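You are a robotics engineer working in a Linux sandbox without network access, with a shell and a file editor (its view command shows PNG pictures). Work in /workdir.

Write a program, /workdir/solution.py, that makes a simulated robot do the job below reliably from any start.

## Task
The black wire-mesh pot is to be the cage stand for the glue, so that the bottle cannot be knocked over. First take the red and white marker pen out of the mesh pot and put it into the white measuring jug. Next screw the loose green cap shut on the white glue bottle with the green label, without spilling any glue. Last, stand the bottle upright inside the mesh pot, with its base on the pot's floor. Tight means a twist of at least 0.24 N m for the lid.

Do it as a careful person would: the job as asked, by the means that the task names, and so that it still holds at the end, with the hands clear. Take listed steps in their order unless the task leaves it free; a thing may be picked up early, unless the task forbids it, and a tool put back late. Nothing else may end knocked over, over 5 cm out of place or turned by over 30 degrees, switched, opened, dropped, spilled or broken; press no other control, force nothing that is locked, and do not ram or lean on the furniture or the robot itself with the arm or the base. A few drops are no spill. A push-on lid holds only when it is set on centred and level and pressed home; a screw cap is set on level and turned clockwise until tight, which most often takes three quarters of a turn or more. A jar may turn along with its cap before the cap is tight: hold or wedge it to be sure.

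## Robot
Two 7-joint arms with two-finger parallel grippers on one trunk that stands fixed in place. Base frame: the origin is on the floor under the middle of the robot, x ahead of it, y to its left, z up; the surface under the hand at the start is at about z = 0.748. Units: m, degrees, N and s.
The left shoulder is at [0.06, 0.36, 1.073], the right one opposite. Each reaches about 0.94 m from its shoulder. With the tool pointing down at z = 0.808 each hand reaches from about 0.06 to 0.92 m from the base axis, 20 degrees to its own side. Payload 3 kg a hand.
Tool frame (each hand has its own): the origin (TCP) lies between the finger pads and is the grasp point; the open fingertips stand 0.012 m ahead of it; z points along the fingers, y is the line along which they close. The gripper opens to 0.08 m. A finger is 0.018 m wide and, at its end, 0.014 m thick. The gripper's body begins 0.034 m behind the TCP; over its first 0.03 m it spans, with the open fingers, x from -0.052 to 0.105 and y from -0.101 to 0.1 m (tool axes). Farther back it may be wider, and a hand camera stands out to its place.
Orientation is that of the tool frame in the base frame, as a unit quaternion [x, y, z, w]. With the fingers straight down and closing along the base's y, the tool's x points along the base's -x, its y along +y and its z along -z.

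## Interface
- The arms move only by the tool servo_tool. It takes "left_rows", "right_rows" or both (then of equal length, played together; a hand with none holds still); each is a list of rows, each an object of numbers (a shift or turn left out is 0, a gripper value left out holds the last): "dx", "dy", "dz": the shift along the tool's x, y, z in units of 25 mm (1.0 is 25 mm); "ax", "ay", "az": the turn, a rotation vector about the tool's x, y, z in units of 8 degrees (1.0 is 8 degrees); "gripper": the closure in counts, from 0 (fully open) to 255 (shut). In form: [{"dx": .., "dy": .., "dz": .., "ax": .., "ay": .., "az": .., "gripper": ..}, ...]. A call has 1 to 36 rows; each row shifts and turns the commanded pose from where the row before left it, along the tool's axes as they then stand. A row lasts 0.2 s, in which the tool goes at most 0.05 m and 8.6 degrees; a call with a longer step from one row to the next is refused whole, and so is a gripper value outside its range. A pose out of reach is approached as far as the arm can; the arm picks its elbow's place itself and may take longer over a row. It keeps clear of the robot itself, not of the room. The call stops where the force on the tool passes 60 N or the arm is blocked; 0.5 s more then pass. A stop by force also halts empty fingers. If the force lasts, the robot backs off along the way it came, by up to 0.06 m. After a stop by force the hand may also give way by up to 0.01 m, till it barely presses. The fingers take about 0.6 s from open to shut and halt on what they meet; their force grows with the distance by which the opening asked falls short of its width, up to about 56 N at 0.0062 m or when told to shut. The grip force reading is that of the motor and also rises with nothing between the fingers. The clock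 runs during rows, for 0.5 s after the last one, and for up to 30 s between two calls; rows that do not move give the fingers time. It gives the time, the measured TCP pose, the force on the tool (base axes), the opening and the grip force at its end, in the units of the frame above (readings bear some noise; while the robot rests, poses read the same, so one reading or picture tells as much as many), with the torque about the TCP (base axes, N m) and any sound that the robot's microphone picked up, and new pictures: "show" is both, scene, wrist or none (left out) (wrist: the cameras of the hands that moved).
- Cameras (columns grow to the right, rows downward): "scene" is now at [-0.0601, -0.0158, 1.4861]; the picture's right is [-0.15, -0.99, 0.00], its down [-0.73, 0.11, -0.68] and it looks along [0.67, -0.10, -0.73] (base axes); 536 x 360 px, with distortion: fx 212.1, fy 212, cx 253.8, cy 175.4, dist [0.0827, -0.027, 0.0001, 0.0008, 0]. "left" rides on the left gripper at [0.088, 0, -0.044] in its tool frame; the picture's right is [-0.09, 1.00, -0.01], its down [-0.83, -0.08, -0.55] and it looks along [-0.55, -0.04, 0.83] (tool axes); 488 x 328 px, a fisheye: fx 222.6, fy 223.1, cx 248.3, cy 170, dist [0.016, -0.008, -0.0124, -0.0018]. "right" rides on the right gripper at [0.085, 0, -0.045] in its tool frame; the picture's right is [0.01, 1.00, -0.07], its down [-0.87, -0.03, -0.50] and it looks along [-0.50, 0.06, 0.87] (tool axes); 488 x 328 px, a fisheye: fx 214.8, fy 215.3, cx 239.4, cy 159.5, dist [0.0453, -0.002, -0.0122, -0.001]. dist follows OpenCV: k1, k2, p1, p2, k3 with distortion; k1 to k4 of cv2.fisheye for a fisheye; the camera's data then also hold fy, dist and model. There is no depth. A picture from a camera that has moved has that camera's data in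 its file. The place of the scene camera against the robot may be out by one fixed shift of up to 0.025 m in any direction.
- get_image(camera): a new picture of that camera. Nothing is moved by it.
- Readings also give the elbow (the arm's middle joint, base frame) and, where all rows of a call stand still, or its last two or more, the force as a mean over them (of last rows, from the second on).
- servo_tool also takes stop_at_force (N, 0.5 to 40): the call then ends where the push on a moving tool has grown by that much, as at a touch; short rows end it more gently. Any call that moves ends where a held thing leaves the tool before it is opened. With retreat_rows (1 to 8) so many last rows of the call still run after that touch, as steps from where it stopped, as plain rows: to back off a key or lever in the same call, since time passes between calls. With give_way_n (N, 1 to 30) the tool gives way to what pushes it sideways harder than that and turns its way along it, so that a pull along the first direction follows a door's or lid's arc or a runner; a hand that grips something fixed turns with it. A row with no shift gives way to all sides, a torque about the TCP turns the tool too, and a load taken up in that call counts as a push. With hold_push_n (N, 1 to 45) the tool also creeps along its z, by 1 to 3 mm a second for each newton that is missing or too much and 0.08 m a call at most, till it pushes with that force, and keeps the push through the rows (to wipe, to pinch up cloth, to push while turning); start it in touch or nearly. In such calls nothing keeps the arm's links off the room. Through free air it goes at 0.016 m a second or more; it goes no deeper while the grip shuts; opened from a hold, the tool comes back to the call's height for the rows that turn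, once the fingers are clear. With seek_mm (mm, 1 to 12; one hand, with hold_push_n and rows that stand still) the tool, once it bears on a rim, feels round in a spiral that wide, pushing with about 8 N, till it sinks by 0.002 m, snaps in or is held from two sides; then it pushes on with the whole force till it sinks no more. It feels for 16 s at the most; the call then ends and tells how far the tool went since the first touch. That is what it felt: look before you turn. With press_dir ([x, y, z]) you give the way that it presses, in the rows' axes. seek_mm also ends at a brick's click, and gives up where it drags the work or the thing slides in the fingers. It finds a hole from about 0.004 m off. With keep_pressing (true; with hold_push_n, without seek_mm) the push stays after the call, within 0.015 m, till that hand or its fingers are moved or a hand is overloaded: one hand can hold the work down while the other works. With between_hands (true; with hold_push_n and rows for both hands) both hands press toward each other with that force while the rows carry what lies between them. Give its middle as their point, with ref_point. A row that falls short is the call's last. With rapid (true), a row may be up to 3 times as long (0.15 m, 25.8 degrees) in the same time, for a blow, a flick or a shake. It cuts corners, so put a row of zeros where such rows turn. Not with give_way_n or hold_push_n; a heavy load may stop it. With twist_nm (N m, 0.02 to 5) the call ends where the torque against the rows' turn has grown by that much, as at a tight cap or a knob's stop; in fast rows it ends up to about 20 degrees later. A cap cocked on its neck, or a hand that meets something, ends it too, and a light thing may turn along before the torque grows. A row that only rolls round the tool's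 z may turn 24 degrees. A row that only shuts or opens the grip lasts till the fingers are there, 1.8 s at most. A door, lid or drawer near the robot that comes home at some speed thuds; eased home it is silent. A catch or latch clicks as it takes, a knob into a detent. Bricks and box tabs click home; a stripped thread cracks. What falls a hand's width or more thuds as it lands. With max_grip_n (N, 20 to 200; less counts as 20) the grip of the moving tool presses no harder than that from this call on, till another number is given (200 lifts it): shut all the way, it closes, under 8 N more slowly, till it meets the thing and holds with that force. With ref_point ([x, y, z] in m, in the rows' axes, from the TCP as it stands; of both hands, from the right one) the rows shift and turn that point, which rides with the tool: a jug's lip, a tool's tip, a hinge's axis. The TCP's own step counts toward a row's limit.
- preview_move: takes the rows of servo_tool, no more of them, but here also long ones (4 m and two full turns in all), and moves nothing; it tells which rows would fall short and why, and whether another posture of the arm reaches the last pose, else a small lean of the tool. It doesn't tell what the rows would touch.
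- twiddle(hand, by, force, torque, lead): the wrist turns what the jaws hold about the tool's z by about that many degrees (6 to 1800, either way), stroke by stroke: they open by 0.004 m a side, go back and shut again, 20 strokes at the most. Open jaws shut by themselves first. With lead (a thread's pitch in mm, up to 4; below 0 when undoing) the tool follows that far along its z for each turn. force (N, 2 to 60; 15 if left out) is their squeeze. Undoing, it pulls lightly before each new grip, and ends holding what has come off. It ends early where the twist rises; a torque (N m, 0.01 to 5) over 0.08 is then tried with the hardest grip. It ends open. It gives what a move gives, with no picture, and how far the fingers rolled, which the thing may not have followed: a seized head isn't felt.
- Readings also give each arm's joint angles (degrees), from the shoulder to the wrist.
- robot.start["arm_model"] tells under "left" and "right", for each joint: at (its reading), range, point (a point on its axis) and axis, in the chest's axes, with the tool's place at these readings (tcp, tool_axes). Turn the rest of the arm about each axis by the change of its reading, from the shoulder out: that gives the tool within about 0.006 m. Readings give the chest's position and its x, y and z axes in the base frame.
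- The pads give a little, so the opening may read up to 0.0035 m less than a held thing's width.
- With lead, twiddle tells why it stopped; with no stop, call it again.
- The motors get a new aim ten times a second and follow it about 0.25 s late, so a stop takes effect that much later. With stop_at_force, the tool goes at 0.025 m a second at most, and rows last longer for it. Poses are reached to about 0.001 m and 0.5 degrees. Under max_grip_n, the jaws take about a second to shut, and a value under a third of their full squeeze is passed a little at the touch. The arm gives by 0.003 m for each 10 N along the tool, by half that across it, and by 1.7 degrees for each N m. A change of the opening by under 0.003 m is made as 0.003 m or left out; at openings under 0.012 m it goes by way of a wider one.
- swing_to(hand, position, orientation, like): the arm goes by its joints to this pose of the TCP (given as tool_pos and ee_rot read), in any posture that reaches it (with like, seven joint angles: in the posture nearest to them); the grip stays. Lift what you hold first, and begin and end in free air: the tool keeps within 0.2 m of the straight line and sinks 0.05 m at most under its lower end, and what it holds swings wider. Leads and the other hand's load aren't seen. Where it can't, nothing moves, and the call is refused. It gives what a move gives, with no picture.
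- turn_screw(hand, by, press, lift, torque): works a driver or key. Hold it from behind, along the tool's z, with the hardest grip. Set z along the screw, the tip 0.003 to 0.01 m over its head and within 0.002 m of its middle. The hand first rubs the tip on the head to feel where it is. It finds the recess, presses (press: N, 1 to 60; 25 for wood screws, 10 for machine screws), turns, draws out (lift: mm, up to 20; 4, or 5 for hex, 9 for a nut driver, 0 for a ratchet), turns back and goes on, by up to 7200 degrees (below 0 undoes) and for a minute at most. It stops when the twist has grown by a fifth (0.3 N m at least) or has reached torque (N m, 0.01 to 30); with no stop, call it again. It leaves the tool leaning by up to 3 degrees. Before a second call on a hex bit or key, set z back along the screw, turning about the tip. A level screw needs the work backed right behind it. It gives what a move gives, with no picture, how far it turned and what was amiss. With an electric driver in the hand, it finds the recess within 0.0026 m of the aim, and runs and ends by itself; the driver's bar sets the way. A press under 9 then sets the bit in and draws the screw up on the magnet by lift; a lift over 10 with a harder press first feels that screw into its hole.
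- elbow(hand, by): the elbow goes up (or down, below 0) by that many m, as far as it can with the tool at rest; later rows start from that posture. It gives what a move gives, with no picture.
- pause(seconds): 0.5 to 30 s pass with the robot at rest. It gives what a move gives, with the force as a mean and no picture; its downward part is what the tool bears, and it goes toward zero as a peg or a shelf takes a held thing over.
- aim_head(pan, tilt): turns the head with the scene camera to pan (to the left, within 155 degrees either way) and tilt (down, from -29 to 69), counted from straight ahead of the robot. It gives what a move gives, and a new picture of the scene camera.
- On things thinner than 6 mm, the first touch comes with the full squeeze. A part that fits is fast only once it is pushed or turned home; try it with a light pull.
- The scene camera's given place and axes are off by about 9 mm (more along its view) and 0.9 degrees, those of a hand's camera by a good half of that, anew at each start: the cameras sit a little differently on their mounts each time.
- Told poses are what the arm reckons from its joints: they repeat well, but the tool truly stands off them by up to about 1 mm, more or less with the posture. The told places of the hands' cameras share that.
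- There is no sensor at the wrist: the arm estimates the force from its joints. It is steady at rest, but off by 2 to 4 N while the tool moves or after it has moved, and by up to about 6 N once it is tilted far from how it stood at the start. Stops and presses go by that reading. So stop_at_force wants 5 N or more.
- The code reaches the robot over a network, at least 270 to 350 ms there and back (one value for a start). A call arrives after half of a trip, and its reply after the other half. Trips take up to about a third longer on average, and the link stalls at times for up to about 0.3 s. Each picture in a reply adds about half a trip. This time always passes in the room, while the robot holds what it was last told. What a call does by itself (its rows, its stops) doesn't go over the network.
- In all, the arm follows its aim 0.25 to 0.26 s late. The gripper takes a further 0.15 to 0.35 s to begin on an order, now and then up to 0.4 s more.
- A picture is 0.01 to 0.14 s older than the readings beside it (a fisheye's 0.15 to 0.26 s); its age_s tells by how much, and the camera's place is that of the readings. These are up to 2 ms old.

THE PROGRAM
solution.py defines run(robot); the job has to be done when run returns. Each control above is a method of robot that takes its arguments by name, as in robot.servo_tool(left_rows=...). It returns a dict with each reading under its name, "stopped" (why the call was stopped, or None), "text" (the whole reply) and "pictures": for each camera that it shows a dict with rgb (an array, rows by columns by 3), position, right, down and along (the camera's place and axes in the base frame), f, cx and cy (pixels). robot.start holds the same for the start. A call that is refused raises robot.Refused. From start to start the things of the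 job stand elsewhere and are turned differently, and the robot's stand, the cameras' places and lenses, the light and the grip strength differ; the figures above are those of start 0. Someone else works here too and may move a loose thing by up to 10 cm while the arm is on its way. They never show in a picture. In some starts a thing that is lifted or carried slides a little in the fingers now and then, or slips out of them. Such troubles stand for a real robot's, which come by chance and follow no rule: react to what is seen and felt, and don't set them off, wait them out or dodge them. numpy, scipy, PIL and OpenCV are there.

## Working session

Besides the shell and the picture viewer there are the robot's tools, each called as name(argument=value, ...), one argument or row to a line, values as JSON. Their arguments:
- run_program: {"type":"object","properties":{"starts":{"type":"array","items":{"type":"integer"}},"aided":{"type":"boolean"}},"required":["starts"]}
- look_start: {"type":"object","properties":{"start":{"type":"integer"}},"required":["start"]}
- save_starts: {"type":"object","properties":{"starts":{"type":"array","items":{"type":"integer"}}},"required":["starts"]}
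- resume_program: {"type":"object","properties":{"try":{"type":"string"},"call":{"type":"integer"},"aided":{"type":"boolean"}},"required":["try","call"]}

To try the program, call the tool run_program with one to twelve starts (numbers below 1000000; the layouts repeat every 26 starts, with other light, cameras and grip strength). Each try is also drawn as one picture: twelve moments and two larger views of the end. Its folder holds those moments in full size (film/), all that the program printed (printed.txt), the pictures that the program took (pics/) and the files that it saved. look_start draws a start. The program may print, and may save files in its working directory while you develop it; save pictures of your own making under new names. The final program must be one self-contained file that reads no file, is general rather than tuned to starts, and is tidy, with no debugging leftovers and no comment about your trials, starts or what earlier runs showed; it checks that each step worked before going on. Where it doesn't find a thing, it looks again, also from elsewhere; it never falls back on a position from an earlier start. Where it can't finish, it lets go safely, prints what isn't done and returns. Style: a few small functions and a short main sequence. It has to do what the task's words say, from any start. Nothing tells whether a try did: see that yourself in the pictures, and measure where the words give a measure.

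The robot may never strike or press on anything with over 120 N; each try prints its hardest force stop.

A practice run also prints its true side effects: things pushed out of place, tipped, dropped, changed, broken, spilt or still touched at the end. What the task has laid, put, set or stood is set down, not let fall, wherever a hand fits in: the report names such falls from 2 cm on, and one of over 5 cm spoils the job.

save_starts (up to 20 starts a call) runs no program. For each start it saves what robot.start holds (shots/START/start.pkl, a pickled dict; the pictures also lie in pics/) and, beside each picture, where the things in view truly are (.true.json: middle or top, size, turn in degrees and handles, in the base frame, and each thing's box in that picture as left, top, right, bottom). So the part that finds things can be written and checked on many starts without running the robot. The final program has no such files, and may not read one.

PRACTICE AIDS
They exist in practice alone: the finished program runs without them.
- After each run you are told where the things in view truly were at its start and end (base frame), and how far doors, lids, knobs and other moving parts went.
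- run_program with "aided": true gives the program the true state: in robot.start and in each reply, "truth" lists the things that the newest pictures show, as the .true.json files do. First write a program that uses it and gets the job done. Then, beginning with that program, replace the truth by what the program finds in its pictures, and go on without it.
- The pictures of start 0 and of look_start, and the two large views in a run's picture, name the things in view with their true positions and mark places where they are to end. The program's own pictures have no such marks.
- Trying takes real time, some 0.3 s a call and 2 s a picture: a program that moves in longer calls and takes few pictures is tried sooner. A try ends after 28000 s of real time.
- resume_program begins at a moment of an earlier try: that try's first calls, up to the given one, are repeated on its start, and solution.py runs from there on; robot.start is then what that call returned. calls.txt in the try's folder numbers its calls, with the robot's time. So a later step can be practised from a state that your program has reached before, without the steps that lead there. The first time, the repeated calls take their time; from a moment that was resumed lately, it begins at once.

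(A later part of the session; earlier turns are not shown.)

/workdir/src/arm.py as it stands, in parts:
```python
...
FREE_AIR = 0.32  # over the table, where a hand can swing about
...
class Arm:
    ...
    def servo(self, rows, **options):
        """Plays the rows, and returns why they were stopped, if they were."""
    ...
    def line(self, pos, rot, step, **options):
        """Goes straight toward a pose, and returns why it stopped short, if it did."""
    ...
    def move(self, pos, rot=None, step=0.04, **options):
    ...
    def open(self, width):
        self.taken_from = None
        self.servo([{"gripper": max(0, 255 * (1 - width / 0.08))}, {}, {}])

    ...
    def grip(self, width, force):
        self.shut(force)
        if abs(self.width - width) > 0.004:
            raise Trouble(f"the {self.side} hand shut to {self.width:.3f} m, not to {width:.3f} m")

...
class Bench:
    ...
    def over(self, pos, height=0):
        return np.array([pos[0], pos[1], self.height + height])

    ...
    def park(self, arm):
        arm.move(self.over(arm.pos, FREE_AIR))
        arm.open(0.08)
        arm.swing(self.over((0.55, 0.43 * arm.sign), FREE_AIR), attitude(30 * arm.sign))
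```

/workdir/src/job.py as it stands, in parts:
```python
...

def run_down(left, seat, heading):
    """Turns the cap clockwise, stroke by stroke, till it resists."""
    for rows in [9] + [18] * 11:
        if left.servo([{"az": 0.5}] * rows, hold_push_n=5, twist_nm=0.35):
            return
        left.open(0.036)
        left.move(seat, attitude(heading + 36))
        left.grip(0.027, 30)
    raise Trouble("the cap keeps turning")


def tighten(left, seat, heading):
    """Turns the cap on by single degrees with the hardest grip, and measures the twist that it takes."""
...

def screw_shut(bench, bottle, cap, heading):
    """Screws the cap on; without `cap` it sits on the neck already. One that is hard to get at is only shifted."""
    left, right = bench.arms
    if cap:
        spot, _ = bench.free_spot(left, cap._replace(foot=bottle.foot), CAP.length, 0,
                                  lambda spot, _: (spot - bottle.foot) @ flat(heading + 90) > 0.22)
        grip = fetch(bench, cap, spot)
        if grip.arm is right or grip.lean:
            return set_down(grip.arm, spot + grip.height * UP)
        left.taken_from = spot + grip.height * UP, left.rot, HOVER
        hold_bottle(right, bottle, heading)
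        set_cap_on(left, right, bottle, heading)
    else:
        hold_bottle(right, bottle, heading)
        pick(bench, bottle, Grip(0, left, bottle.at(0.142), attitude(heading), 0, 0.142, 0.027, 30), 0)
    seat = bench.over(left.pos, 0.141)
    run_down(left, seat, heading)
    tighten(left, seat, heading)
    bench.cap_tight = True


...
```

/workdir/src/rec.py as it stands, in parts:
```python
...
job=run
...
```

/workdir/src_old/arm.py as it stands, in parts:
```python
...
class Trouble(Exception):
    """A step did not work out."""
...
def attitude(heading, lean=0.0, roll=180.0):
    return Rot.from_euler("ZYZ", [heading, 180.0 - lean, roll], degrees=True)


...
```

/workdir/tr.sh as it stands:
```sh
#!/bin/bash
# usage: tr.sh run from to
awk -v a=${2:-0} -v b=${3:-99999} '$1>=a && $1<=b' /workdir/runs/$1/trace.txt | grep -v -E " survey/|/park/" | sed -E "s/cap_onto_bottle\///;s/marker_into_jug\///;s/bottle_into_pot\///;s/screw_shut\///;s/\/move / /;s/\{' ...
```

```bash
cd /workdir && ./tr.sh 016_start10 | awk '/hold_bottle\/grip/{f=1} f' | grep -v -E "run_down/(open|grip)|run_down l +\[.*w 0.03" | head -90 | sed -E 's/ q \[[^]]*\]//'
```

```text
240 503.6 hold_bottle/grip/shut r [0.7021,0.172,0.8104] w 0.0457 38.2 F [-0.7,1.4,-1.7] Mz -0.2 -0.28  
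240    T {'bottle': ([0.704,0.172,0.82],-166.0,0)}
241 504.9 set_cap_on l  [0.6747,0.3925,0.9354] w 0.0266 27.3 F [0.4,-0.1,0.3] Mz -0.25 -0.27  
241    T {'cap': ([0.675,0.393,0.926],-56.0,0)}
242 508.6 set_cap_on/travel l  [0.7035,0.1722,0.936] w 0.0266 25.9 F [-1.5,0.9,-0.3] Mz -0.06 -0.25  
242    T {'cap': ([0.704,0.173,0.925],-65.0,0)}
243 RECHECK bottle 0.80 (0.703,0.171) e1
244 510.8 set_cap_on/creep l [0.7033,0.171,0.9238] w 0.0265 26.1 F [-2.1,1.7,1.1] Mz -0.05 -0.25  
244    T {'cap': ([0.704,0.171,0.913],-65.0,0)}
245 513.3 set_cap_on/touch l [0.7039,0.1707,0.9079] w 0.0265 26.7 F [-0.3,1.0,0.8] Mz 0.01 -0.23 STOP 8 force on the tool changed by as much as was as 
245    T {'cap': ([0.705,0.171,0.897],-65.0,0)}
246 514.7 set_cap_on/touch l [0.7037,0.1707,0.9079] w 0.0265 26.6 F [0.2,0.6,1.2] Mz -0.12 -0.2 STOP 3 force on the tool changed by as much as was as 
246    T {'cap': ([0.704,0.171,0.897],-65.0,0)}
248 521.4 set_cap_on l [0.7015,0.172,0.8988] w 0.0265 25.8 F [-0.5,-0.4,1.7] Mz -0.24 -0.21 STOP 3 (left hand): it sank and bears again,or is held from two sides 
248    T {'cap': ([0.703,0.173,0.887],-66.0,1),'bottle': ([0.703,0.172,0.82],-167.0,1)}
250 524.9 run_down l [0.7022,0.1725,0.8981] w 0.0265 26.1 F [-1.1,0.8,4.4] Mz -0.24 -0.31  
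250    T {'cap': ([0.703,0.172,0.887],-102.0,1),'bottle': ([0.704,0.172,0.82],-167.0,1)}
251    T {'cap': ([0.705,0.174,0.887],-99.0,1),'bottle': ([0.704,0.173,0.82],-166.0,1)}
253    T {'cap': ([0.704,0.174,0.887],-97.0,1),'bottle': ([0.703,0.173,0.82],-166.0,1)}
254 536.6 run_down l [0.7015,0.1728,0.8911] w 0.027 26.6 F [-0.6,1.2,0.4] Mz 0.09 -0.11 STOP 14 torque grew by the amount asked; the commande 
254    T {'cap': ([0.704,0.173,0.886],-149.0,1)}
255 538.4 tighten/open l  [0.7015,0.1728,0.8911] w 0.036 0.0 F [-0.4,1.2,0.3] Mz 0.09 -0.12  
256 540.4 tighten l  [0.7023,0.1715,0.8908] w 0.036 0.1 F [-1.2,-0.3,0.9] Mz -0.09 -0.18  
256    T {'bottle': ([0.704,0.172,0.82],-166.0,1)}
257 542.2 tighten/grip/shut l [0.7023,0.1715,0.8909] w 0.0266 38.9 F [-1.1,-0.1,1.1] Mz -0.08 -0.21  
258 543.6 tighten l  [0.7023,0.1715,0.8909] w 0.0266 38.6 F [-0.5,0.4,0.3] Mz -0.09 -0.21  
258    T {'cap': ([0.704,0.173,0.886],-150.0,1)}
259 545.0 tighten l  [0.7023,0.1715,0.8909] w 0.0266 39.0 F [-1.1,-1.0,0.5] Mz -0.12 -0.21  
259    T {'cap': ([0.704,0.173,0.886],-151.0,1)}
260 546.4 tighten l  [0.7023,0.1715,0.8909] w 0.0266 38.2 F [-1.4,-0.7,0.3] Mz -0.06 -0.21  
260    T {'cap': ([0.704,0.173,0.886],-152.0,1)}
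261 547.8 tighten l  [0.7023,0.1716,0.8909] w 0.0266 39.3 F [-1.4,-0.3,0.1] Mz -0.09 -0.21  
261    T {'cap': ([0.704,0.173,0.886],-153.0,1)}
262 549.2 tighten l  [0.7023,0.1716,0.8909] w 0.0266 38.8 F [-1.4,0.6,0.7] Mz -0.11 -0.22  
262    T {'cap': ([0.704,0.173,0.886],-154.0,1)}
263 550.6 tighten l  [0.7023,0.1716,0.8909] w 0.0266 38.2 F [-1.3,0.8,0.8] Mz -0.04 -0.21  
263    T {'cap': ([0.704,0.173,0.886],-155.0,1)}
264 552.0 tighten l  [0.7023,0.1716,0.8909] w 0.0266 39.0 F [-0.8,0.2,0.5] Mz -0.02 -0.22  
265 553.4 tighten l  [0.7022,0.1717,0.8908] w 0.0266 39.0 F [0.5,1.2,0.7] Mz -0.04 -0.22  
265    T {'cap': ([0.704,0.173,0.886],-156.0,1)}
266 554.8 tighten l  [0.7022,0.1717,0.8908] w 0.0266 39.1 F [-1.4,1.9,0.3] Mz 0.02 -0.23  
266    T {'cap': ([0.704,0.173,0.886],-157.0,1)}
267 556.2 tighten l  [0.7022,0.1717,0.8908] w 0.0266 38.9 F [-0.6,2.3,0.2] Mz 0.02 -0.2  
267    T {'cap': ([0.704,0.173,0.886],-158.0,1)}
268 557.5 tighten l  [0.7022,0.1717,0.8908] w 0.0266 38.8 F [-0.1,2.0,0.7] Mz -0.01 -0.22  
268    T {'cap': ([0.704,0.173,0.886],-159.0,1)}
269 558.9 tighten l  [0.7022,0.1718,0.8908] w 0.0266 39.0 F [-0.3,2.0,0.8] Mz -0.02 -0.21  
269    T {'cap': ([0.704,0.173,0.886],-161.0,1)}
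270 560.4 tighten l  [0.7022,0.1718,0.8908] w 0.0266 39.3 F [-1.0,2.1,1.5] Mz -0.07 -0.22  
270    T {'cap': ([0.704,0.173,0.886],-162.0,1)}
271 561.7 tighten l  [0.7022,0.1718,0.8908] w 0.0266 38.8 F [-0.6,1.9,1.1] Mz -0.12 -0.23  
271    T {'cap': ([0.704,0.173,0.886],-163.0,1)}
272 563.1 tighten l  [0.7022,0.1718,0.8908] w 0.0266 39.1 F [-0.9,1.3,0.6] Mz -0.14 -0.22  
272    T {'cap': ([0.704,0.173,0.886],-164.0,1)}
273 564.5 tighten l  [0.7022,0.1719,0.8907] w 0.0266 38.8 F [-0.5,1.1,0.5] Mz -0.11 -0.22  
273    T {'cap': ([0.704,0.173,0.886],-165.0,1)}
274 565.9 tighten l  [0.7022,0.1719,0.8907] w 0.0266 38.9 F [-0.5,0.8,0.1] Mz -0.14 -0.21  
274    T {'cap': ([0.704,0.173,0.886],-166.0,1)}
275 567.3 tighten l  [0.7022,0.172,0.8907] w 0.0266 38.2 F [-1.2,1.0,-0.7] Mz -0.24 -0.21  
275    T {'cap': ([0.704,0.173,0.886],-167.0,1)}
276 568.7 tighten l  [0.7022,0.172,0.8907] w 0.0266 38.6 F [-1.7,1.8,-0.1] Mz -0.13 -0.22  
276    T {'cap': ([0.704,0.173,0.886],-168.0,1)}
277 570.1 tighten l  [0.7022,0.172,0.8907] w 0.0266 38.9 F [-1.8,1.6,0.1] Mz -0.11 -0.21  
277    T {'cap': ([0.704,0.173,0.886],-169.0,1)}
278 571.5 tighten l  [0.7022,0.172,0.8907] w 0.0266 39.0 F [-1.7,1.2,-0.7] Mz -0.06 -0.22  
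278    T {'cap': ([0.704,0.173,0.886],-170.0,1)}
279 572.9 tighten l  [0.7022,0.1722,0.8909] w 0.0266 39.1 F [-2.3,1.7,-0.6] Mz -0.05 -0.22  
279    T {'cap': ([0.704,0.173,0.886],-171.0,1)}
280 574.3 tighten l  [0.7022,0.1722,0.8909] w 0.0266 39.1 F [-1.2,2.8,-0.5] Mz -0.04 -0.2  
280    T {'cap': ([0.704,0.173,0.886],-172.0,1)}
281 575.7 tighten l  [0.7022,0.1722,0.8908] w 0.0266 39.1 F [-1.0,1.4,0.8] Mz -0.09 -0.21  
281    T {'cap': ([0.704,0.173,0.886],-173.0,1)}
282 577.1 tighten l  [0.7022,0.1723,0.8908] w 0.0266 39.4 F [-2.1,2.0,0.4] Mz 0.03 -0.22  
282    T {'cap': ([0.704,0.173,0.886],-174.0,1)}
283 578.7 tighten/open l  [0.7022,0.1722,0.8908] w 0.0367 0.1 F [-2.0,1.8,0.4] Mz 0.02 -0.19  
283    T {'cap': ([0.704,0.173,0.886],-173.0,1)}
284 580.5 make_safe/let_go/open l  [0.7022,0.1722,0.8908] w 0.0617 0.0 F [-2.0,1.8,0.4] Mz 0.02 -0.2  
285 582.5 make_safe/let_go l  [0.7017,0.1721,0.9392] w 0.0617 0.1 F [-1.8,1.2,0.2] Mz -0.06 -0.2  
286    T {'bottle': ([0.704,0.173,0.82],-166.0,1)}
290 591.7 make_safe/let_go/open r  [0.7016,0.1723,0.8106] w 0.0708 0.0 F [1.1,2.2,-1.0] Mz -0.12 -0.25  
290    T {'cap': ([0.703,0.172,0.886],-173.0,0),'bottle': ([0.703,0.172,0.82],-166.0,0)}
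291 593.7 make_safe/let_go r  [0.6547,0.1618,0.8131] w 0.0708 0.0 F [0.7,2.5,-2.3] Mz -0.13 -0.51  
332 SURVEY 0.7507 True ['jug 0.70 (0.809,-0.370) e1','pot 0.58 (0.814,0.034) e0','bottleS 0.76 (0.703,0.171) e1']
333 675.5 hold_bottle/swing r  [0.6289,0.1649,1.0745] w 0.0798 0.1 F [1.1,0.6,-2.3] Mz -0.03 -0.28  
334 676.9 hold_bottle/swing r  [0.629,0.1649,1.0744] w 0.0798 0.1 F [0.9,2.3,-1.6] Mz -0.03 -0.49  
335 RECHECK bottleS 0.71 (0.703,0.173) e1
336 685.4 hold_bottle/creep r [0.6268,0.1647,0.8949] w 0.0798 0.0 F [0.1,3.4,-2.7] Mz -0.01 -0.49  
337 689.8 hold_bottle/creep r [0.6262,0.1642,0.8146] w 0.0798 0.0 F [1.6,2.9,-1.0] Mz 0.0 -0.23  
338 691.2 hold_bottle/creep r [0.6284,0.1648,0.8148] w 0.0798 0.1 F [1.4,3.3,-2.4] Mz -0.01 -0.35  
339 RECHECK bottleS 0.79 (0.702,0.172) e1
```

```bash
cd /workdir && tail -12 runs/016_start17/trace.txt | cut -c1-200; grep -h -E "SURVEY|GRIP" runs/016_start10/trace.txt | cut -c1-200
```

```text
278    T {'cap': ([0.744, -0.033, 0.886], -2.0, 1)}
279 583.4 cap_onto_bottle/screw_shut/tighten l  [0.7432, -0.0333, 0.8942] w 0.0263 58.0 F [-0.9, -0.5, -0.3] Mz 0.82 -0.17 q [22, 60, 16, 52, -15, 70, -142]  
279    T {'cap': ([0.744, -0.033, 0.886], -2.0, 0), 'bottle': ([0.743, -0.033, 0.821], 64.0, 0)}
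280 585.0 cap_onto_bottle/screw_shut/tighten/open l  [0.7432, -0.0333, 0.8942] w 0.0362 0.1 F [-1.2, 0.5, -0.4] Mz 0.22 0.37 q [22, 60, 17, 52, -15, 70, -143]  
280    T {'cap': ([0.744, -0.033, 0.886], 0.0, 1), 'bottle': ([0.743, -0.032, 0.821], 65.0, 1)}
281 586.9 make_safe/let_go/open l  [0.7432, -0.0333, 0.8942] w 0.0613 0.0 F [-1.1, 0.4, -0.4] Mz 0.23 0.38 q [22, 60, 17, 52, -15, 70, -143]  
282 588.8 make_safe/let_go/move l  [0.7433, -0.0331, 0.9424] w 0.0613 0.1 F [-0.4, -0.3, -1.0] Mz 0.25 0.37 q [22, 58, 17, 49, -15, 75, -144]  
283 590.5 make_safe/park/move l  [0.7408, -0.0322, 1.0395] w 0.0613 0.1 F [-1.3, 0.4, -0.5] Mz 0.22 0.37 q [26, 63, 16, 25, -14, 93, -146]  
284 591.8 make_safe/park/move l  [0.7401, -0.0324, 1.043] w 0.0613 0.0 F [-0.7, 1.7, -1.4] Mz 0.04 0.37 q [26, 64, 15, 23, -13, 94, -146]  
285 593.4 make_safe/let_go/open l  [0.7401, -0.0322, 1.0433] w 0.08 0.0 F [-0.2, 1.4, -0.7] Mz 0.1 0.38 q [26, 63, 15, 23, -13, 94, -146]  
286 594.4 make_safe/let_go/move l  [0.7388, -0.032, 1.0493] w 0.08 0.1 F [0.1, 1.0, -1.2] Mz 0.14 0.39 q [26, 62, 15, 25, -13, 94, -146]  
287 595.3 make_safe/let_go/move l  [0.7376, -0.031, 1.0559] w 0.08 0.1 F [-1.1, 0.0, -2.0] Mz 0.18 0.38 q [26, 61, 15, 26, -13, 94, -146]  
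36 SURVEY 0.7507 False ['jug 0.72 (0.809,-0.370) e1', 'pot 0.52 (0.814,0.033) e1', 'bottle 0.72 (0.754,0.233) e1', 'marker 0.60 (0.830,0.035) e2', 'cap 0.82 (0.700,0.300) e1']
36 GRIP ('right', 34, 32, 0.126, 15)
91 SURVEY 0.7507 False ['jug 0.77 (0.810,-0.370) e1', 'pot 0.53 (0.814,0.034) e0', 'bottle 0.73 (0.754,0.233) e1', 'marker 0.49 (0.830,0.034) e2', 'cap 0.86 (0.701,0.298) e1']
91 GRIP ('right', 34, 32, 0.126, 15)
160 SURVEY 0.7507 True ['jug 0.71 (0.809,-0.370) e1', 'pot 0.58 (0.814,0.034) e0', 'bottle 0.73 (0.754,0.233) e1', 'cap 0.79 (0.700,0.298) e1']
160 GRIP ('left', 1, 0, 0.134, 15)
222 SURVEY 0.7507 True ['jug 0.77 (0.809,-0.370) e1', 'pot 0.54 (0.814,0.034) e0', 'bottle 0.72 (0.704,0.172) e2', 'cap 0.90 (0.701,0.298) e1']
222 GRIP ('left', 4, 0, 0.016, 45)
332 SURVEY 0.7507 True ['jug 0.70 (0.809,-0.370) e1', 'pot 0.58 (0.814,0.034) e0', 'bottleS 0.76 (0.703,0.171) e1']
415 SURVEY 0.7507 True ['jug 0.69 (0.809,-0.370) e1', 'pot 0.57 (0.814,0.034) e1', 'bottleS 0.77 (0.704,0.172) e1']
415 GRIP ('left', 17, 16, 0.135, 15)
484 SURVEY 0.7507 True ['jug 0.77 (0.809,-0.370) e1', 'pot 0.57 (0.814,0.032) e2', 'bottleS 0.70 (0.814,0.036) e1']
```

```bash
cd /workdir && python - <<'E'
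p='/workdir/src/arm.py';s=open(p).read()
s=s.replace('''        arm.move(self.over(arm.pos, FREE_AIR))
        arm.open(0.08)
''','''        """Raises the hand as far as the arm allows, and swings it aside."""
        arm.line(self.over(arm.pos, FREE_AIR), arm.rot, 0.04)
        if arm.pos[2] < self.height + 0.21:
            raise Trouble(f"the {arm.side} hand does not get clear")
        arm.open(0.08)
''')
open(p,'w').write(s)
p='/workdir/src/job.py';s=open(p).read()
a=s.index('def run_down(');b=s.index('def screw_shut(')
s=s[:a]+'''def twist_taken(left):
    """Turns the cap on by single degrees with the hardest grip, lets go, and returns the twist that it bore."""
    def twist():
        return (left.reply["left_moment"][2] - left.reply["right_moment"][2]) / 2

    slack = twist()
    left.grip(0.027, 200)
    for _ in range(12):
        left.servo([{"az": 1 / 8}, {}, {}])
        if twist() - slack > 0.5:
            break
    loaded = twist()
    left.open(0.036)
    return loaded - max(slack, twist())


def turn_tight(left, seat, heading):
    """Turns the cap clockwise, stroke by stroke, till it resists and bears more than the twist asked for."""
    for rows in [9] + [18] * 11:
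        resists = left.servo([{"az": 0.5}] * rows, hold_push_n=5, twist_nm=0.35)
        left.open(0.036)
        if resists:
            left.move(seat, attitude(heading + 10))
            if (twist := twist_taken(left)) > 0.33:
                return print(f"The cap is tightened with {twist:.2f} N m.")
        left.move(seat, attitude(heading + 36))
        left.grip(0.027, 30)
    raise Trouble("the cap does not get tight")


'''+s[b:]
s=s.replace('''    seat = bench.over(left.pos, 0.141)
    run_down(left, seat, heading)
    tighten(left, seat, heading)
''','''    turn_tight(left, bench.over(left.pos, 0.141), heading)
''')
open(p,'w').write(s)
E
./build.sh src/rec.py
```

```text
854 solution.py
```

run_program(
  starts=[0,4,5,8,12,15,19,22,24,25,26,17],
  aided=true,
)

```text
start 0: the program ran to its end; ended at 631 s after 316 calls; force stops 0; side effects: none; picture: runs/017_start0/film.png
truly, at the start (base frame, m): marker pen middle [0.594, -0.051, 0.819], turned -5.0 degrees; measuring jug middle [0.573, -0.444, 0.82], turned -89.0 degrees; glue bottle middle [0.651, 0.17, 0.817], turned 13.0 degrees; lid middle [0.663, 0.232, 0.756], turned -83.0 degrees
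truly, at the end (base frame, m): marker pen middle [0.567, -0.428, 0.819], turned 9.0 degrees; measuring jug middle [0.573, -0.444, 0.82], turned -89.0 degrees; glue bottle middle [0.651, 0.17, 0.817], turned 13.0 degrees; pen pot top [0.587, -0.065, 0.752], turned -111.0 degrees; lid middle [0.663, 0.232, 0.756], turned -83.0 degrees
truly, parts that move: heat tool switch slides from 0 (shut) to 14 (open) mm: 0 at the start, 0 to 0 on the way, 0 at the end; paint box lid turns from 0 (shut) to 122 (open) degrees: 122 at the start, 122 to 122 on the way, 122 at the end
Trouble: a thing slipped out of the right hand at [ 0.5932 -0.054   0.963 ]
Trouble: no hand gets at the cap
Trouble: no hand gets at the cap
Trouble: no hand gets at the cap
Trouble: no hand gets at the cap
Not done: cap onto bottle, bottle into pot

start 4: the program ran to its end; ended at 945 s after 464 calls; force stops 0; side effects: none; picture: runs/017_start4/film.png
truly, at the start (base frame, m): marker pen middle [0.699, 0.062, 0.825], turned -71.0 degrees; measuring jug middle [0.669, -0.229, 0.826], turned 44.0 degrees; glue bottle middle [0.561, 0.231, 0.822], turned 132.0 degrees; pen pot top [0.683, 0.063, 0.757], turned -178.0 degrees; lid middle [0.625, 0.267, 0.761], turned -142.0 degrees; pen pot middle [0.683, 0.063, 0.802], turned -178.0 degrees
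truly, at the end (base frame, m): marker pen middle [0.658, -0.239, 0.825], turned -51.0 degrees; measuring jug middle [0.669, -0.229, 0.826], turned 44.0 degrees; glue bottle middle [0.681, 0.066, 0.826], turned 121.0 degrees; pen pot top [0.683, 0.063, 0.757], turned -178.0 degrees; rinsing bowl middle [0.855, -0.406, 0.785], turned -77.0 degrees; lid middle [0.681, 0.066, 0.891], turned 89.0 degrees; bauble card middle [0.813, 0.586, 0.754], turned -90.0 degrees; felt pen middle [0.874, 0.441, 0.761], turned -88.0 degrees
truly, parts that move: heat tool switch slides from 0 (shut) to 14 (open) mm: 0 at the start, 0 to 0 on the way, 0 at the end; paint box lid turns from 0 (shut) to 122 (open) degrees: 122 at the start, 122 to 122 on the way, 122 at the end; art book cover turns from 0 (shut) to 180 (open) degrees: -0 at the start, -0 to -0 on the way, -0 at the end
The cap is tightened with 0.63 N m.
The job is done.

start 5: the program ran to its end; ended at 672 s after 334 calls; force stops 0; side effects: none; picture: runs/017_start5/film.png
truly, at the start (base frame, m): marker pen middle [0.687, -0.036, 0.814], turned 135.0 degrees; measuring jug middle [0.629, -0.414, 0.815], turned 18.0 degrees; glue bottle middle [0.596, 0.202, 0.812], turned 75.0 degrees; pen pot top [0.703, -0.03, 0.747], turned 29.0 degrees; lid middle [0.67, 0.199, 0.751], turned -113.0 degrees
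truly, at the end (base frame, m): marker pen middle [0.613, -0.42, 0.814], turned 22.0 degrees; measuring jug middle [0.629, -0.414, 0.815], turned 18.0 degrees; glue bottle middle [0.701, -0.028, 0.816], turned 62.0 degrees; pen pot top [0.703, -0.03, 0.747], turned 29.0 degrees
truly, parts that move: heat tool switch slides from 0 (shut) to 14 (open) mm: 0 at the start, 0 to 0 on the way, 0 at the end; paint box lid turns from 0 (shut) to 122 (open) degrees: 122 at the start, 122 to 122 on the way, 122 at the end
The cap is tightened with 0.56 N m.
The job is done.

start 8: the program ran to its end; ended at 676 s after 333 calls; force stops 0; side effects: none; picture: runs/017_start8/film.png
truly, at the start (base frame, m): marker pen middle [0.825, -0.058, 0.827], turned 112.0 degrees; measuring jug middle [0.757, -0.428, 0.828], turned -116.0 degrees; glue bottle middle [0.676, 0.057, 0.824], turned -80.0 degrees; pen pot top [0.842, -0.058, 0.759], turned 5.0 degrees; lid middle [0.698, 0.297, 0.763], turned -77.0 degrees
truly, at the end (base frame, m): marker pen middle [0.76, -0.416, 0.827], turned 73.0 degrees; measuring jug middle [0.757, -0.428, 0.828], turned -116.0 degrees; glue bottle middle [0.839, -0.058, 0.828], turned -89.0 degrees; pen pot top [0.842, -0.058, 0.759], turned 5.0 degrees
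truly, parts that move: heat tool switch slides from 0 (shut) to 14 (open) mm: 0 at the start, 0 to 0 on the way, 0 at the end; paint box lid turns from 0 (shut) to 122 (open) degrees: 122 at the start, 122 to 122 on the way, 122 at the end; art book cover turns from 0 (shut) to 180 (open) degrees: -0 at the start, -0 to -0 on the way, -0 at the end
The cap is tightened with 0.52 N m.
The job is done.

start 12: the program ran to its end; ended at 796 s after 396 calls; force stops 0; side effects: none; picture: runs/017_start12/film.png
truly, at the start (base frame, m): marker pen middle [0.743, -0.058, 0.823], turned 50.0 degrees; measuring jug middle [0.801, -0.345, 0.824], turned 161.0 degrees; glue bottle middle [0.797, 0.091, 0.821], turned -4.0 degrees; pen pot top [0.75, -0.073, 0.756], turned -56.0 degrees; lid middle [0.709, 0.301, 0.76], turned -109.0 degrees
truly, at the end (base frame, m): marker pen middle [0.814, -0.35, 0.823], turned 31.0 degrees; measuring jug middle [0.801, -0.345, 0.824], turned 161.0 degrees; glue bottle middle [0.748, -0.073, 0.825], turned -21.0 degrees; pen pot top [0.75, -0.073, 0.756], turned -56.0 degrees; lid middle [0.748, -0.073, 0.889], turned -43.0 degrees
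truly, parts that move: paint box lid turns from 0 (shut) to 122 (open) degrees: 122 at the start, 122 to 122 on the way, 122 at the end; heat tool switch slides from 0 (shut) to 14 (open) mm: 0 at the start, 0 to 0 on the way, 0 at the end
The cap is tightened with 0.59 N m.
The job is done.

start 15: the program ran to its end; ended at 892 s after 448 calls; force stops 0; side effects: none; picture: runs/017_start15/film.png
truly, at the start (base frame, m): marker pen middle [0.755, 0.087, 0.822], turned 117.0 degrees; measuring jug middle [0.711, -0.083, 0.823], turned 158.0 degrees; glue bottle middle [0.735, 0.295, 0.819], turned 169.0 degrees; pen pot top [0.772, 0.088, 0.754], turned 10.0 degrees; lid middle [0.634, 0.308, 0.758], turned -142.0 degrees; pen pot middle [0.772, 0.088, 0.799], turned 10.0 degrees
truly, at the end (base frame, m): marker pen middle [0.725, -0.09, 0.822], turned -70.0 degrees; measuring jug middle [0.711, -0.083, 0.823], turned 158.0 degrees; glue bottle middle [0.768, 0.087, 0.823], turned 152.0 degrees; pen pot top [0.772, 0.088, 0.754], turned 10.0 degrees; bauble card middle [0.765, 0.624, 0.751], turned -98.0 degrees; felt pen middle [0.87, 0.478, 0.758], turned -87.0 degrees; lid middle [0.768, 0.087, 0.888], turned -141.0 degrees
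truly, parts that move: heat tool switch slides from 0 (shut) to 14 (open) mm: 0 at the start, 0 to 0 on the way, 0 at the end; paint box lid turns from 0 (shut) to 122 (open) degrees: 122 at the start, 122 to 122 on the way, 122 at the end; art book cover turns from 0 (shut) to 180 (open) degrees: -0 at the start, -0 to -0 on the way, -0 at the end
Trouble: a thing slipped out of the left hand at [0.7537 0.0878 0.9576]
Trouble: a thing slipped out of the left hand at [0.7545 0.0859 0.9624]
The cap is tightened with 0.58 N m.
The job is done.

start 19: the program ran to its end; ended at 695 s after 331 calls; force stops 0; side effects: none; picture: runs/017_start19/film.png
truly, at the start (base frame, m): marker pen middle [0.858, -0.137, 0.823], turned -10.0 degrees; measuring jug middle [0.806, -0.325, 0.826], turned -20.0 degrees; glue bottle middle [0.647, 0.035, 0.823], turned -170.0 degrees; pen pot top [0.872, -0.138, 0.759], turned 174.0 degrees; lid middle [0.704, 0.274, 0.762], turned -105.0 degrees
truly, at the end (base frame, m): marker pen middle [0.789, -0.319, 0.825], turned -12.0 degrees; measuring jug middle [0.806, -0.325, 0.826], turned -20.0 degrees; glue bottle middle [0.864, -0.139, 0.828], turned 176.0 degrees; pen pot top [0.87, -0.138, 0.759], turned 174.0 degrees
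truly, parts that move: paint box lid turns from 0 (shut) to 122 (open) degrees: 122 at the start, 122 to 122 on the way, 122 at the end; heat tool switch slides from 0 (shut) to 14 (open) mm: 0 at the start, 0 to 0 on the way, 0 at the end; art book cover turns from 0 (shut) to 180 (open) degrees: -0 at the start, -0 to -0 on the way, -0 at the end
The cap is tightened with 0.66 N m.
The job is done.

start 22: the program ran to its end; ended at 716 s after 334 calls; force stops 0; side effects: none; picture: runs/017_start22/film.png
truly, at the start (base frame, m): marker pen middle [0.644, -0.363, 0.818], turned 143.0 degrees; measuring jug middle [0.641, -0.493, 0.819], turned -11.0 degrees; glue bottle middle [0.613, -0.201, 0.815], turned 173.0 degrees; pen pot top [0.659, -0.355, 0.75], turned 36.0 degrees
truly, at the end (base frame, m): marker pen middle [0.627, -0.491, 0.818], turned 113.0 degrees; measuring jug middle [0.641, -0.493, 0.819], turned -11.0 degrees; glue bottle middle [0.656, -0.354, 0.819], turned 159.0 degrees; pen pot top [0.659, -0.355, 0.75], turned 36.0 degrees; lid middle [0.656, -0.354, 0.884], turned -60.0 degrees; pen pot middle [0.659, -0.355, 0.795], turned 36.0 degrees; sponge middle [0.883, -0.431, 0.765]
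truly, parts that move: paint box lid turns from 0 (shut) to 122 (open) degrees: 122 at the start, 122 to 122 on the way, 122 at the end; art book cover turns from 0 (shut) to 180 (open) degrees: -0 at the start, -0 to -0 on the way, -0 at the end
The cap is tightened with 0.52 N m.
The job is done.

start 24: the program ran to its end; ended at 681 s after 332 calls; force stops 0; side effects: none; picture: runs/017_start24/film.png
truly, at the start (base frame, m): marker pen middle [0.744, -0.083, 0.818], turned 93.0 degrees; measuring jug middle [0.649, -0.396, 0.819], turned 149.0 degrees; glue bottle middle [0.684, 0.057, 0.815], turned 138.0 degrees; pen pot top [0.759, -0.089, 0.75], turned -14.0 degrees; lid middle [0.662, 0.226, 0.754], turned -135.0 degrees
truly, at the end (base frame, m): marker pen middle [0.661, -0.404, 0.818], turned 31.0 degrees; measuring jug middle [0.649, -0.396, 0.819], turned 149.0 degrees; glue bottle middle [0.756, -0.09, 0.819], turned 124.0 degrees; pen pot top [0.76, -0.088, 0.75], turned -14.0 degrees; sponge middle [0.828, -0.295, 0.765]; lid middle [0.756, -0.09, 0.884], turned -59.0 degrees
truly, parts that move: heat tool switch slides from 0 (shut) to 14 (open) mm: 0 at the start, 0 to 0 on the way, 0 at the end; paint box lid turns from 0 (shut) to 122 (open) degrees: 122 at the start, 122 to 122 on the way, 122 at the end; art book cover turns from 0 (shut) to 180 (open) degrees: -0 at the start, -0 to -0 on the way, -0 at the end
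Trouble: a thing slipped out of the right hand at [ 0.744  -0.0837  0.9448]
The cap is tightened with 0.61 N m.
The job is done.

start 25: the program ran to its end; ended at 563 s after 275 calls; force stops 0; side effects: none; picture: runs/017_start25/film.png
truly, at the start (base frame, m): marker pen middle [0.79, -0.353, 0.814], turned 73.0 degrees; measuring jug middle [0.709, -0.517, 0.815], turned 2.0 degrees; glue bottle middle [0.718, 0.085, 0.811], turned 7.0 degrees; pen pot top [0.803, -0.364, 0.746], turned -33.0 degrees; lid middle [0.653, 0.276, 0.75], turned -66.0 degrees; pen pot middle [0.803, -0.364, 0.791], turned -33.0 degrees
truly, at the end (base frame, m): marker pen middle [0.689, -0.518, 0.814], turned -79.0 degrees; measuring jug middle [0.709, -0.517, 0.815], turned 2.0 degrees; glue bottle middle [0.804, -0.364, 0.815], turned -26.0 degrees; pen pot top [0.803, -0.364, 0.746], turned -33.0 degrees; lid middle [0.804, -0.364, 0.88], turned -18.0 degrees; pen pot middle [0.803, -0.364, 0.791], turned -33.0 degrees; felt pen middle [0.874, 0.45, 0.75], turned -87.0 degrees
truly, parts that move: heat tool switch slides from 0 (shut) to 14 (open) mm: 0 at the start, 0 to 0 on the way, 0 at the end; paint box lid turns from 0 (shut) to 122 (open) degrees: 122 at the start, 122 to 122 on the way, 122 at the end; art book cover turns from 0 (shut) to 180 (open) degrees: -0 at the start, -0 to -0 on the way, -0 at the end
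The cap is tightened with 0.47 N m.
The job is done.

start 26: the program ran to its end; ended at 551 s after 245 calls; force stops 0; side effects: pen pot marker4 on the floor; picture: runs/017_start26/film.png
truly, at the start (base frame, m): marker pen middle [0.594, -0.051, 0.819], turned -5.0 degrees; measuring jug middle [0.573, -0.444, 0.82], turned -89.0 degrees; glue bottle middle [0.651, 0.17, 0.817], turned 13.0 degrees; pen pot top [0.586, -0.066, 0.752], turned -112.0 degrees; pen pot middle [0.586, -0.066, 0.797], turned -112.0 degrees; lid middle [0.663, 0.232, 0.756], turned -83.0 degrees
truly, at the end (base frame, m): marker pen middle [0.264, -0.5, 0.006], turned -126.0 degrees; measuring jug middle [0.573, -0.444, 0.82], turned -89.0 degrees; glue bottle middle [0.651, 0.17, 0.817], turned 13.0 degrees; pen pot top [0.586, -0.066, 0.752], turned -112.0 degrees; lid middle [0.663, 0.232, 0.756], turned -83.0 degrees
truly, parts that move: heat tool switch slides from 0 (shut) to 14 (open) mm: 0 at the start, 0 to 0 on the way, 0 at the end; paint box lid turns from 0 (shut) to 122 (open) degrees: 122 at the start, 122 to 122 on the way, 122 at the end
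Trouble: a thing slipped out of the right hand at [ 0.5794 -0.3236  1.053 ]
Trouble: the marker is not to be seen
Trouble: the marker is not to be seen
Trouble: the marker is not to be seen
Trouble: the marker is not to be seen
Not done: marker into jug, cap onto bottle, bottle into pot

start 17: the program ran to its end; ended at 828 s after 409 calls; force stops 0; side effects: none; picture: runs/017_start17/film.png
truly, at the start (base frame, m): marker pen middle [0.72, -0.174, 0.824], turned 80.0 degrees; measuring jug middle [0.664, -0.649, 0.825], turned -161.0 degrees; glue bottle middle [0.761, -0.053, 0.821], turned 64.0 degrees; pen pot top [0.734, -0.183, 0.756], turned -26.0 degrees; lid middle [0.696, 0.198, 0.76], turned -80.0 degrees
truly, at the end (base frame, m): marker pen middle [0.679, -0.644, 0.824], turned 124.0 degrees; measuring jug middle [0.664, -0.649, 0.825], turned -161.0 degrees; glue bottle middle [0.733, -0.183, 0.825], turned 54.0 degrees; pen pot top [0.734, -0.183, 0.756], turned -26.0 degrees; lid middle [0.733, -0.183, 0.89], turned -9.0 degrees; pen pot middle [0.734, -0.183, 0.801], turned -26.0 degrees
truly, parts that move: paint box lid turns from 0 (shut) to 122 (open) degrees: 122 at the start, 122 to 122 on the way, 122 at the end; heat tool switch slides from 0 (shut) to 14 (open) mm: 0 at the start, 0 to 0 on the way, 0 at the end; art book cover turns from 0 (shut) to 180 (open) degrees: -0 at the start, -0 to -0 on the way, -0 at the end
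The cap is tightened with 0.56 N m.
The job is done.
```

```bash
cd /workdir; ./tr.sh 017_start26 36 52 | sed -E 's/ q \[[^]]*\]//'; for s in 4 12 17; do echo == $s; grep -h -E "SURVEY|GRIP" runs/017_start$s/trace.txt | sed -E "s/'jug[^']*', 'pot[^']*', //" | cut -c1-150; done
```

```text
36 79.5 put_into/fetch/pick/open r  [0.5502,-0.4299,1.0682] w 0.0518 0.0 F [2.7,1.7,0.3] Mz 0.06 -0.02  
37 82.7 put_into/fetch/pick/travel r  [0.5947,-0.0513,0.9899] w 0.0518 0.0 F [1.6,-2.0,1.1] Mz 0.1 -0.1  
38 84.1 put_into/fetch/pick/travel r  [0.5957,-0.0524,0.988] w 0.0518 0.1 F [1.6,-1.0,1.7] Mz 0.14 -0.04  
39 RECHECK marker 0.55 (0.594,-0.052) e1
40 86.3 put_into/fetch/pick r  [0.5938,-0.0525,0.9269] w 0.0518 0.2 F [1.0,0.0,0.5] Mz 0.14 0.0  
41 RECHECK marker 0.79 (0.594,-0.053) e2
42 90.2 put_into/fetch/pick/creep r [0.5937,-0.0516,0.8761] w 0.0518 0.1 F [2.8,-0.5,2.0] Mz 0.15 -0.04  
43 94.3 put_into/fetch/pick/grip/shut r [0.594,-0.0522,0.8761] w 0.0169 16.7 F [1.7,-0.4,1.6] Mz 0.14 -0.03  
43    T {'marker': ([0.594,-0.051,0.819],23.0,90)}
44 97.3 put_into/fetch/pick r  [0.5935,-0.0522,1.052] w 0.0169 16.4 F [0.8,0.1,0.3] Mz 0.13 -0.08  
44    T {'marker': ([0.594,-0.051,0.995],23.0,90)}
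45 101.8 put_into/fetch/travel r  [0.5794,-0.3236,1.053] w 0.0 15.4 F [0.6,1.8,0.6] Mz 0.14 -0.07 STOP 19 held thing left the tool; the commanded pose thud
45    T {'marker': ([0.388,-0.397,0.394],63.0,52)}
46 103.3 make_safe/let_go/open l  [0.5498,0.4297,1.068] w 0.0799 0.0 F [-1.9,-1.3,-0.9] Mz 0.13 -0.04  thud,thud
46    T {'marker': ([0.264,-0.5,0.006],-126.0,162)}
47 105.4 make_safe/let_go l  [0.5495,0.43,1.1164] w 0.0799 0.1 F [-0.3,1.8,0.9] Mz 0.05 -0.06  
48 107.1 make_safe/park l  [0.5496,0.4302,1.0676] w 0.0799 0.0 F [-0.9,0.8,0.0] Mz 0.2 0.0  
52 112.9 make_safe/let_go/open r  [0.5795,-0.3235,1.0529] w 0.0248 0.0 F [1.0,1.3,0.9] Mz 0.12 0.0  
== 4
39 SURVEY 0.754 False ['bottle 0.79 (0.562,0.232) e1', 'marker 0.58 (0.698,0.062) e1', 'cap 0.76 (0.626,0.269) e2']
39 GRIP ('right', 5, 4, 0.126, 15)
106 SURVEY 0.754 True ['bottle 0.77 (0.562,0.232) e1', 'cap 0.75 (0.625,0.268) e1']
106 GRIP ('left', 1, 0, 0.134, 15)
170 SURVEY 0.754 True ['bottle 0.77 (0.622,0.203) e1', 'cap 0.89 (0.625,0.269) e2']
170 GRIP ('left', 80, 24, 0.016, 225)
235 SURVEY 0.754 True ['bottle 0.74 (0.622,0.203) e1', 'cap 0.89 (0.632,0.433) e1']
235 GRIP ('left', 1, 0, 0.134, 15)
296 SURVEY 0.754 True ['bottle 0.74 (0.642,0.223) e1', 'cap 0.86 (0.632,0.433) e1']
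296 GRIP ('left', 1, 0, 0.016, 15)
397 SURVEY 0.754 True ['bottleS 0.79 (0.643,0.222) e1']
397 GRIP ('left', 1, 0, 0.135, 15)
464 SURVEY 0.754 True ['bottleS 0.62 (0.681,0.067) e1']
== 12
36 SURVEY 0.7516 False ['bottle 0.61 (0.796,0.090) e1', 'marker 0.67 (0.743,-0.059) e1', 'cap 0.89 (0.709,0.301) e0']
36 GRIP ('right', 2, 0, 0.126, 15)
102 SURVEY 0.7516 True ['bottle 0.53 (0.796,0.090) e1', 'cap 0.88 (0.709,0.301) e0']
102 GRIP ('left', 6, 4, 0.134, 15)
163 SURVEY 0.7516 True ['bottle 0.59 (0.788,0.090) e1', 'cap 0.88 (0.709,0.301) e0']
163 GRIP ('left', 2, 0, 0.134, 15)
224 SURVEY 0.7516 True ['bottle 0.61 (0.758,0.100) e1', 'cap 0.88 (0.709,0.301) e0']
224 GRIP ('left', 1, 0, 0.016, 15)
328 SURVEY 0.7516 True ['bottleS 0.61 (0.762,0.098) e1']
328 GRIP ('left', 14, 12, 0.135, 15)
396 SURVEY 0.7516 True ['bottleS 0.83 (0.748,-0.074) e1']
== 17
35 SURVEY 0.7533 False ['bottle 0.67 (0.761,-0.054) e1', 'marker 0.77 (0.721,-0.175) e1', 'cap 0.91 (0.696,0.197) e1']
35 GRIP ('right', 1, 0, 0.126, 15)
103 SURVEY 0.7533 True ['bottle 0.64 (0.761,-0.053) e0', 'cap 0.90 (0.696,0.197) e1']
103 GRIP ('right', 2, 0, 0.134, 15)
164 SURVEY 0.7533 True ['bottle 0.63 (0.759,-0.052) e2', 'cap 0.91 (0.696,0.197) e1']
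164 GRIP ('right', 2, 0, 0.134, 15)
224 SURVEY 0.7533 True ['bottle 0.64 (0.737,-0.024) e1', 'cap 0.90 (0.696,0.197) e1']
224 GRIP ('left', 1, 0, 0.016, 15)
341 SURVEY 0.7533 True ['bottleS 0.66 (0.737,-0.023) e0']
341 GRIP ('right', 1, 0, 0.135, 15)
409 SURVEY 0.7533 True ['bottleS 0.66 (0.734,-0.183) e1']
```

View /workdir/runs/017_start26/film.png

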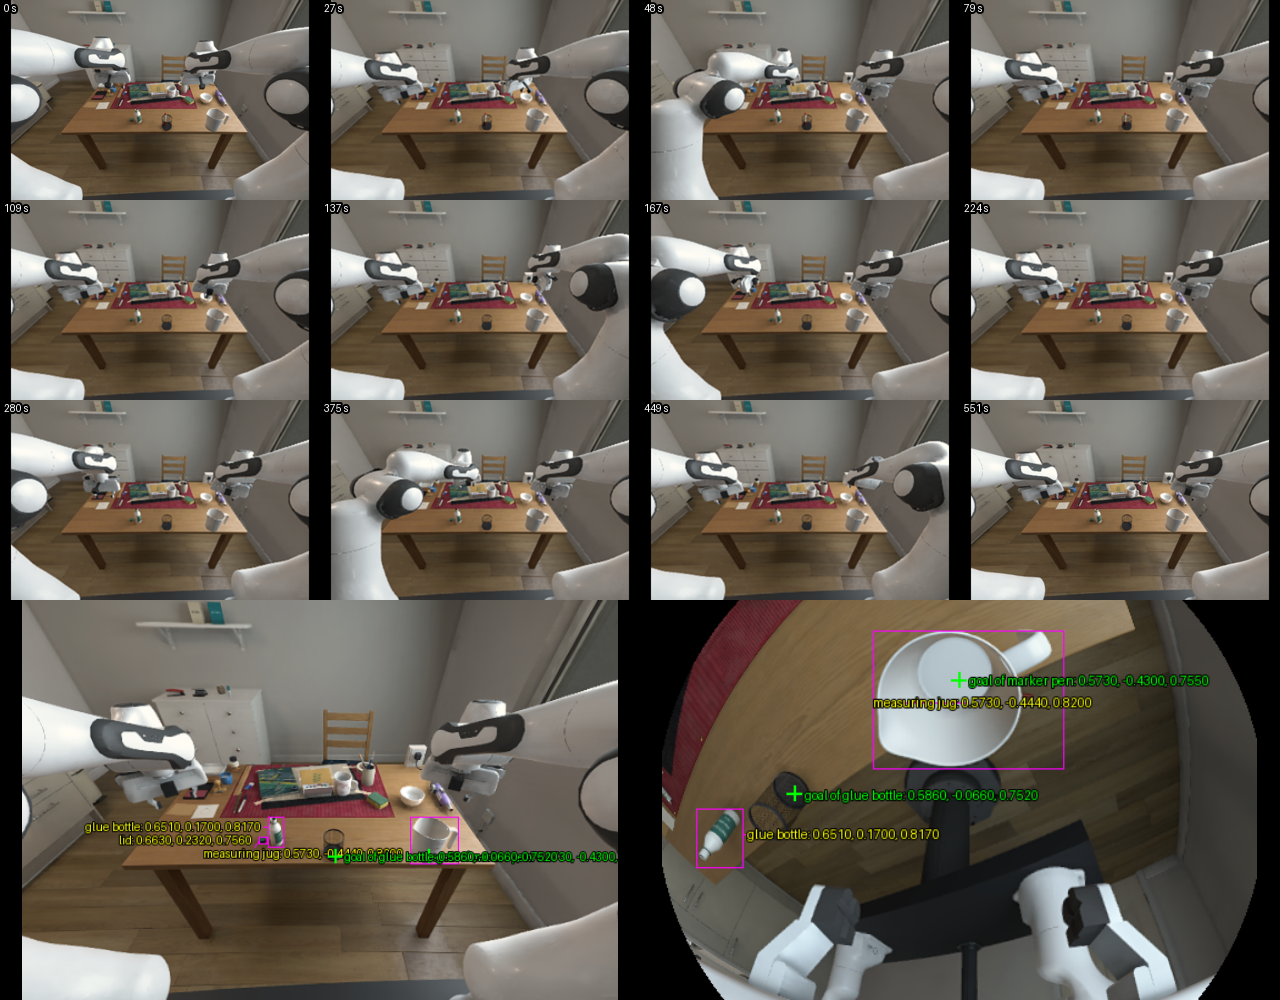

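```bash
cd /workdir && ./tr.sh 017_start17 109 118 | sed -E 's/ q \[[^]]*\]//;s/ Mz.*[0-9] / /';  ./tr.sh 017_start12 108 116 | sed -E 's/ q \[[^]]*\]//;s/ Mz.*[0-9] / /'
```

```text
109 230.4 fetch/pick/creep r [0.7626,-0.0531,0.8867] w 0.056 0.1 F [0.3,0.8,0.0]  
110 234.5 fetch/pick/grip/shut r [0.7626,-0.0531,0.8869] w 0.0218 18.0 F [0.2,0.8,-0.1]  
111 235.9 fetch/pick r  [0.7622,-0.0534,0.8981] w 0.0216 16.4 F [-0.4,0.7,-0.5]  
111    T {'bottle': ([0.76,-0.053,0.821],64.0,0)}
112 237.7 fetch/travel r  [0.7305,-0.0341,0.8976] w 0.0218 19.2 F [0.9,-1.0,1.7]  
112    T {'bottle': ([0.743,-0.043,0.823],63.0,15)}
113 239.1 set_down/touch r [0.7313,-0.0331,0.8976] w 0.022 19.1 F [1.1,1.5,0.3] force on the tool changed by as much as was a 
113    T {'bottle': ([0.744,-0.042,0.823],63.0,14)}
114 240.9 set_down/let_go/open r  [0.7308,-0.0334,0.8976] w 0.047 0.1 F [0.5,1.6,-0.4]  
114    T {'bottle': ([0.758,-0.051,0.821],64.0,1)}
115 242.9 set_down/let_go r  [0.7301,-0.0332,0.9454] w 0.047 0.1 F [0.0,0.3,-1.0]  
115    T {'bottle': ([0.759,-0.051,0.821],64.0,0)}
116 247.1 set_down/shut r [0.7301,-0.0332,0.9453] w 0.0 7.1 F [-0.1,0.3,-1.1]  
117 248.5 make_safe/let_go/open l  [0.5505,0.4294,1.073] w 0.08 0.0 F [-1.8,-0.5,0.0]  
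118 250.5 make_safe/let_go l  [0.5497,0.4296,1.1216] w 0.08 0.0 F [0.5,0.6,-0.6]  
108 RECHECK bottle 0.88 (0.796,0.090) e2
109 226.3 fetch/pick/creep l [0.7958,0.0905,0.8852] w 0.057 0.1 F [1.4,1.2,2.6]  
110 229.2 fetch/pick/grip/shut l [0.7959,0.0904,0.8854] w 0.0218 18.9 F [1.4,1.4,2.6]  
111 230.6 fetch/pick l  [0.7956,0.0903,0.8963] w 0.0216 17.9 F [1.2,1.7,0.8]  
111    T {'bottle': ([0.797,0.09,0.821],-4.0,0)}
112 232.4 fetch/travel l  [0.7565,0.0995,0.8964] w 0.0217 18.1 F [0.8,-1.6,3.4]  
112    T {'bottle': ([0.774,0.096,0.823],-4.0,14)}
113 233.9 set_down/touch l [0.7567,0.0996,0.8964] w 0.0216 18.4 F [0.1,-0.8,2.7] force on the tool changed by as much as was as 
114 235.7 set_down/let_go/open l  [0.7568,0.0997,0.8964] w 0.0466 0.1 F [-0.2,1.5,2.6]  
114    T {'bottle': ([0.788,0.091,0.821],-1.0,0)}
115 237.8 set_down/let_go l  [0.7534,0.0999,0.9439] w 0.0466 0.0 F [0.5,-0.2,1.3]  
116 240.8 set_down/shut l [0.7534,0.0999,0.9438] w 0.0 8.6 F [0.5,-0.2,1.3]  
```

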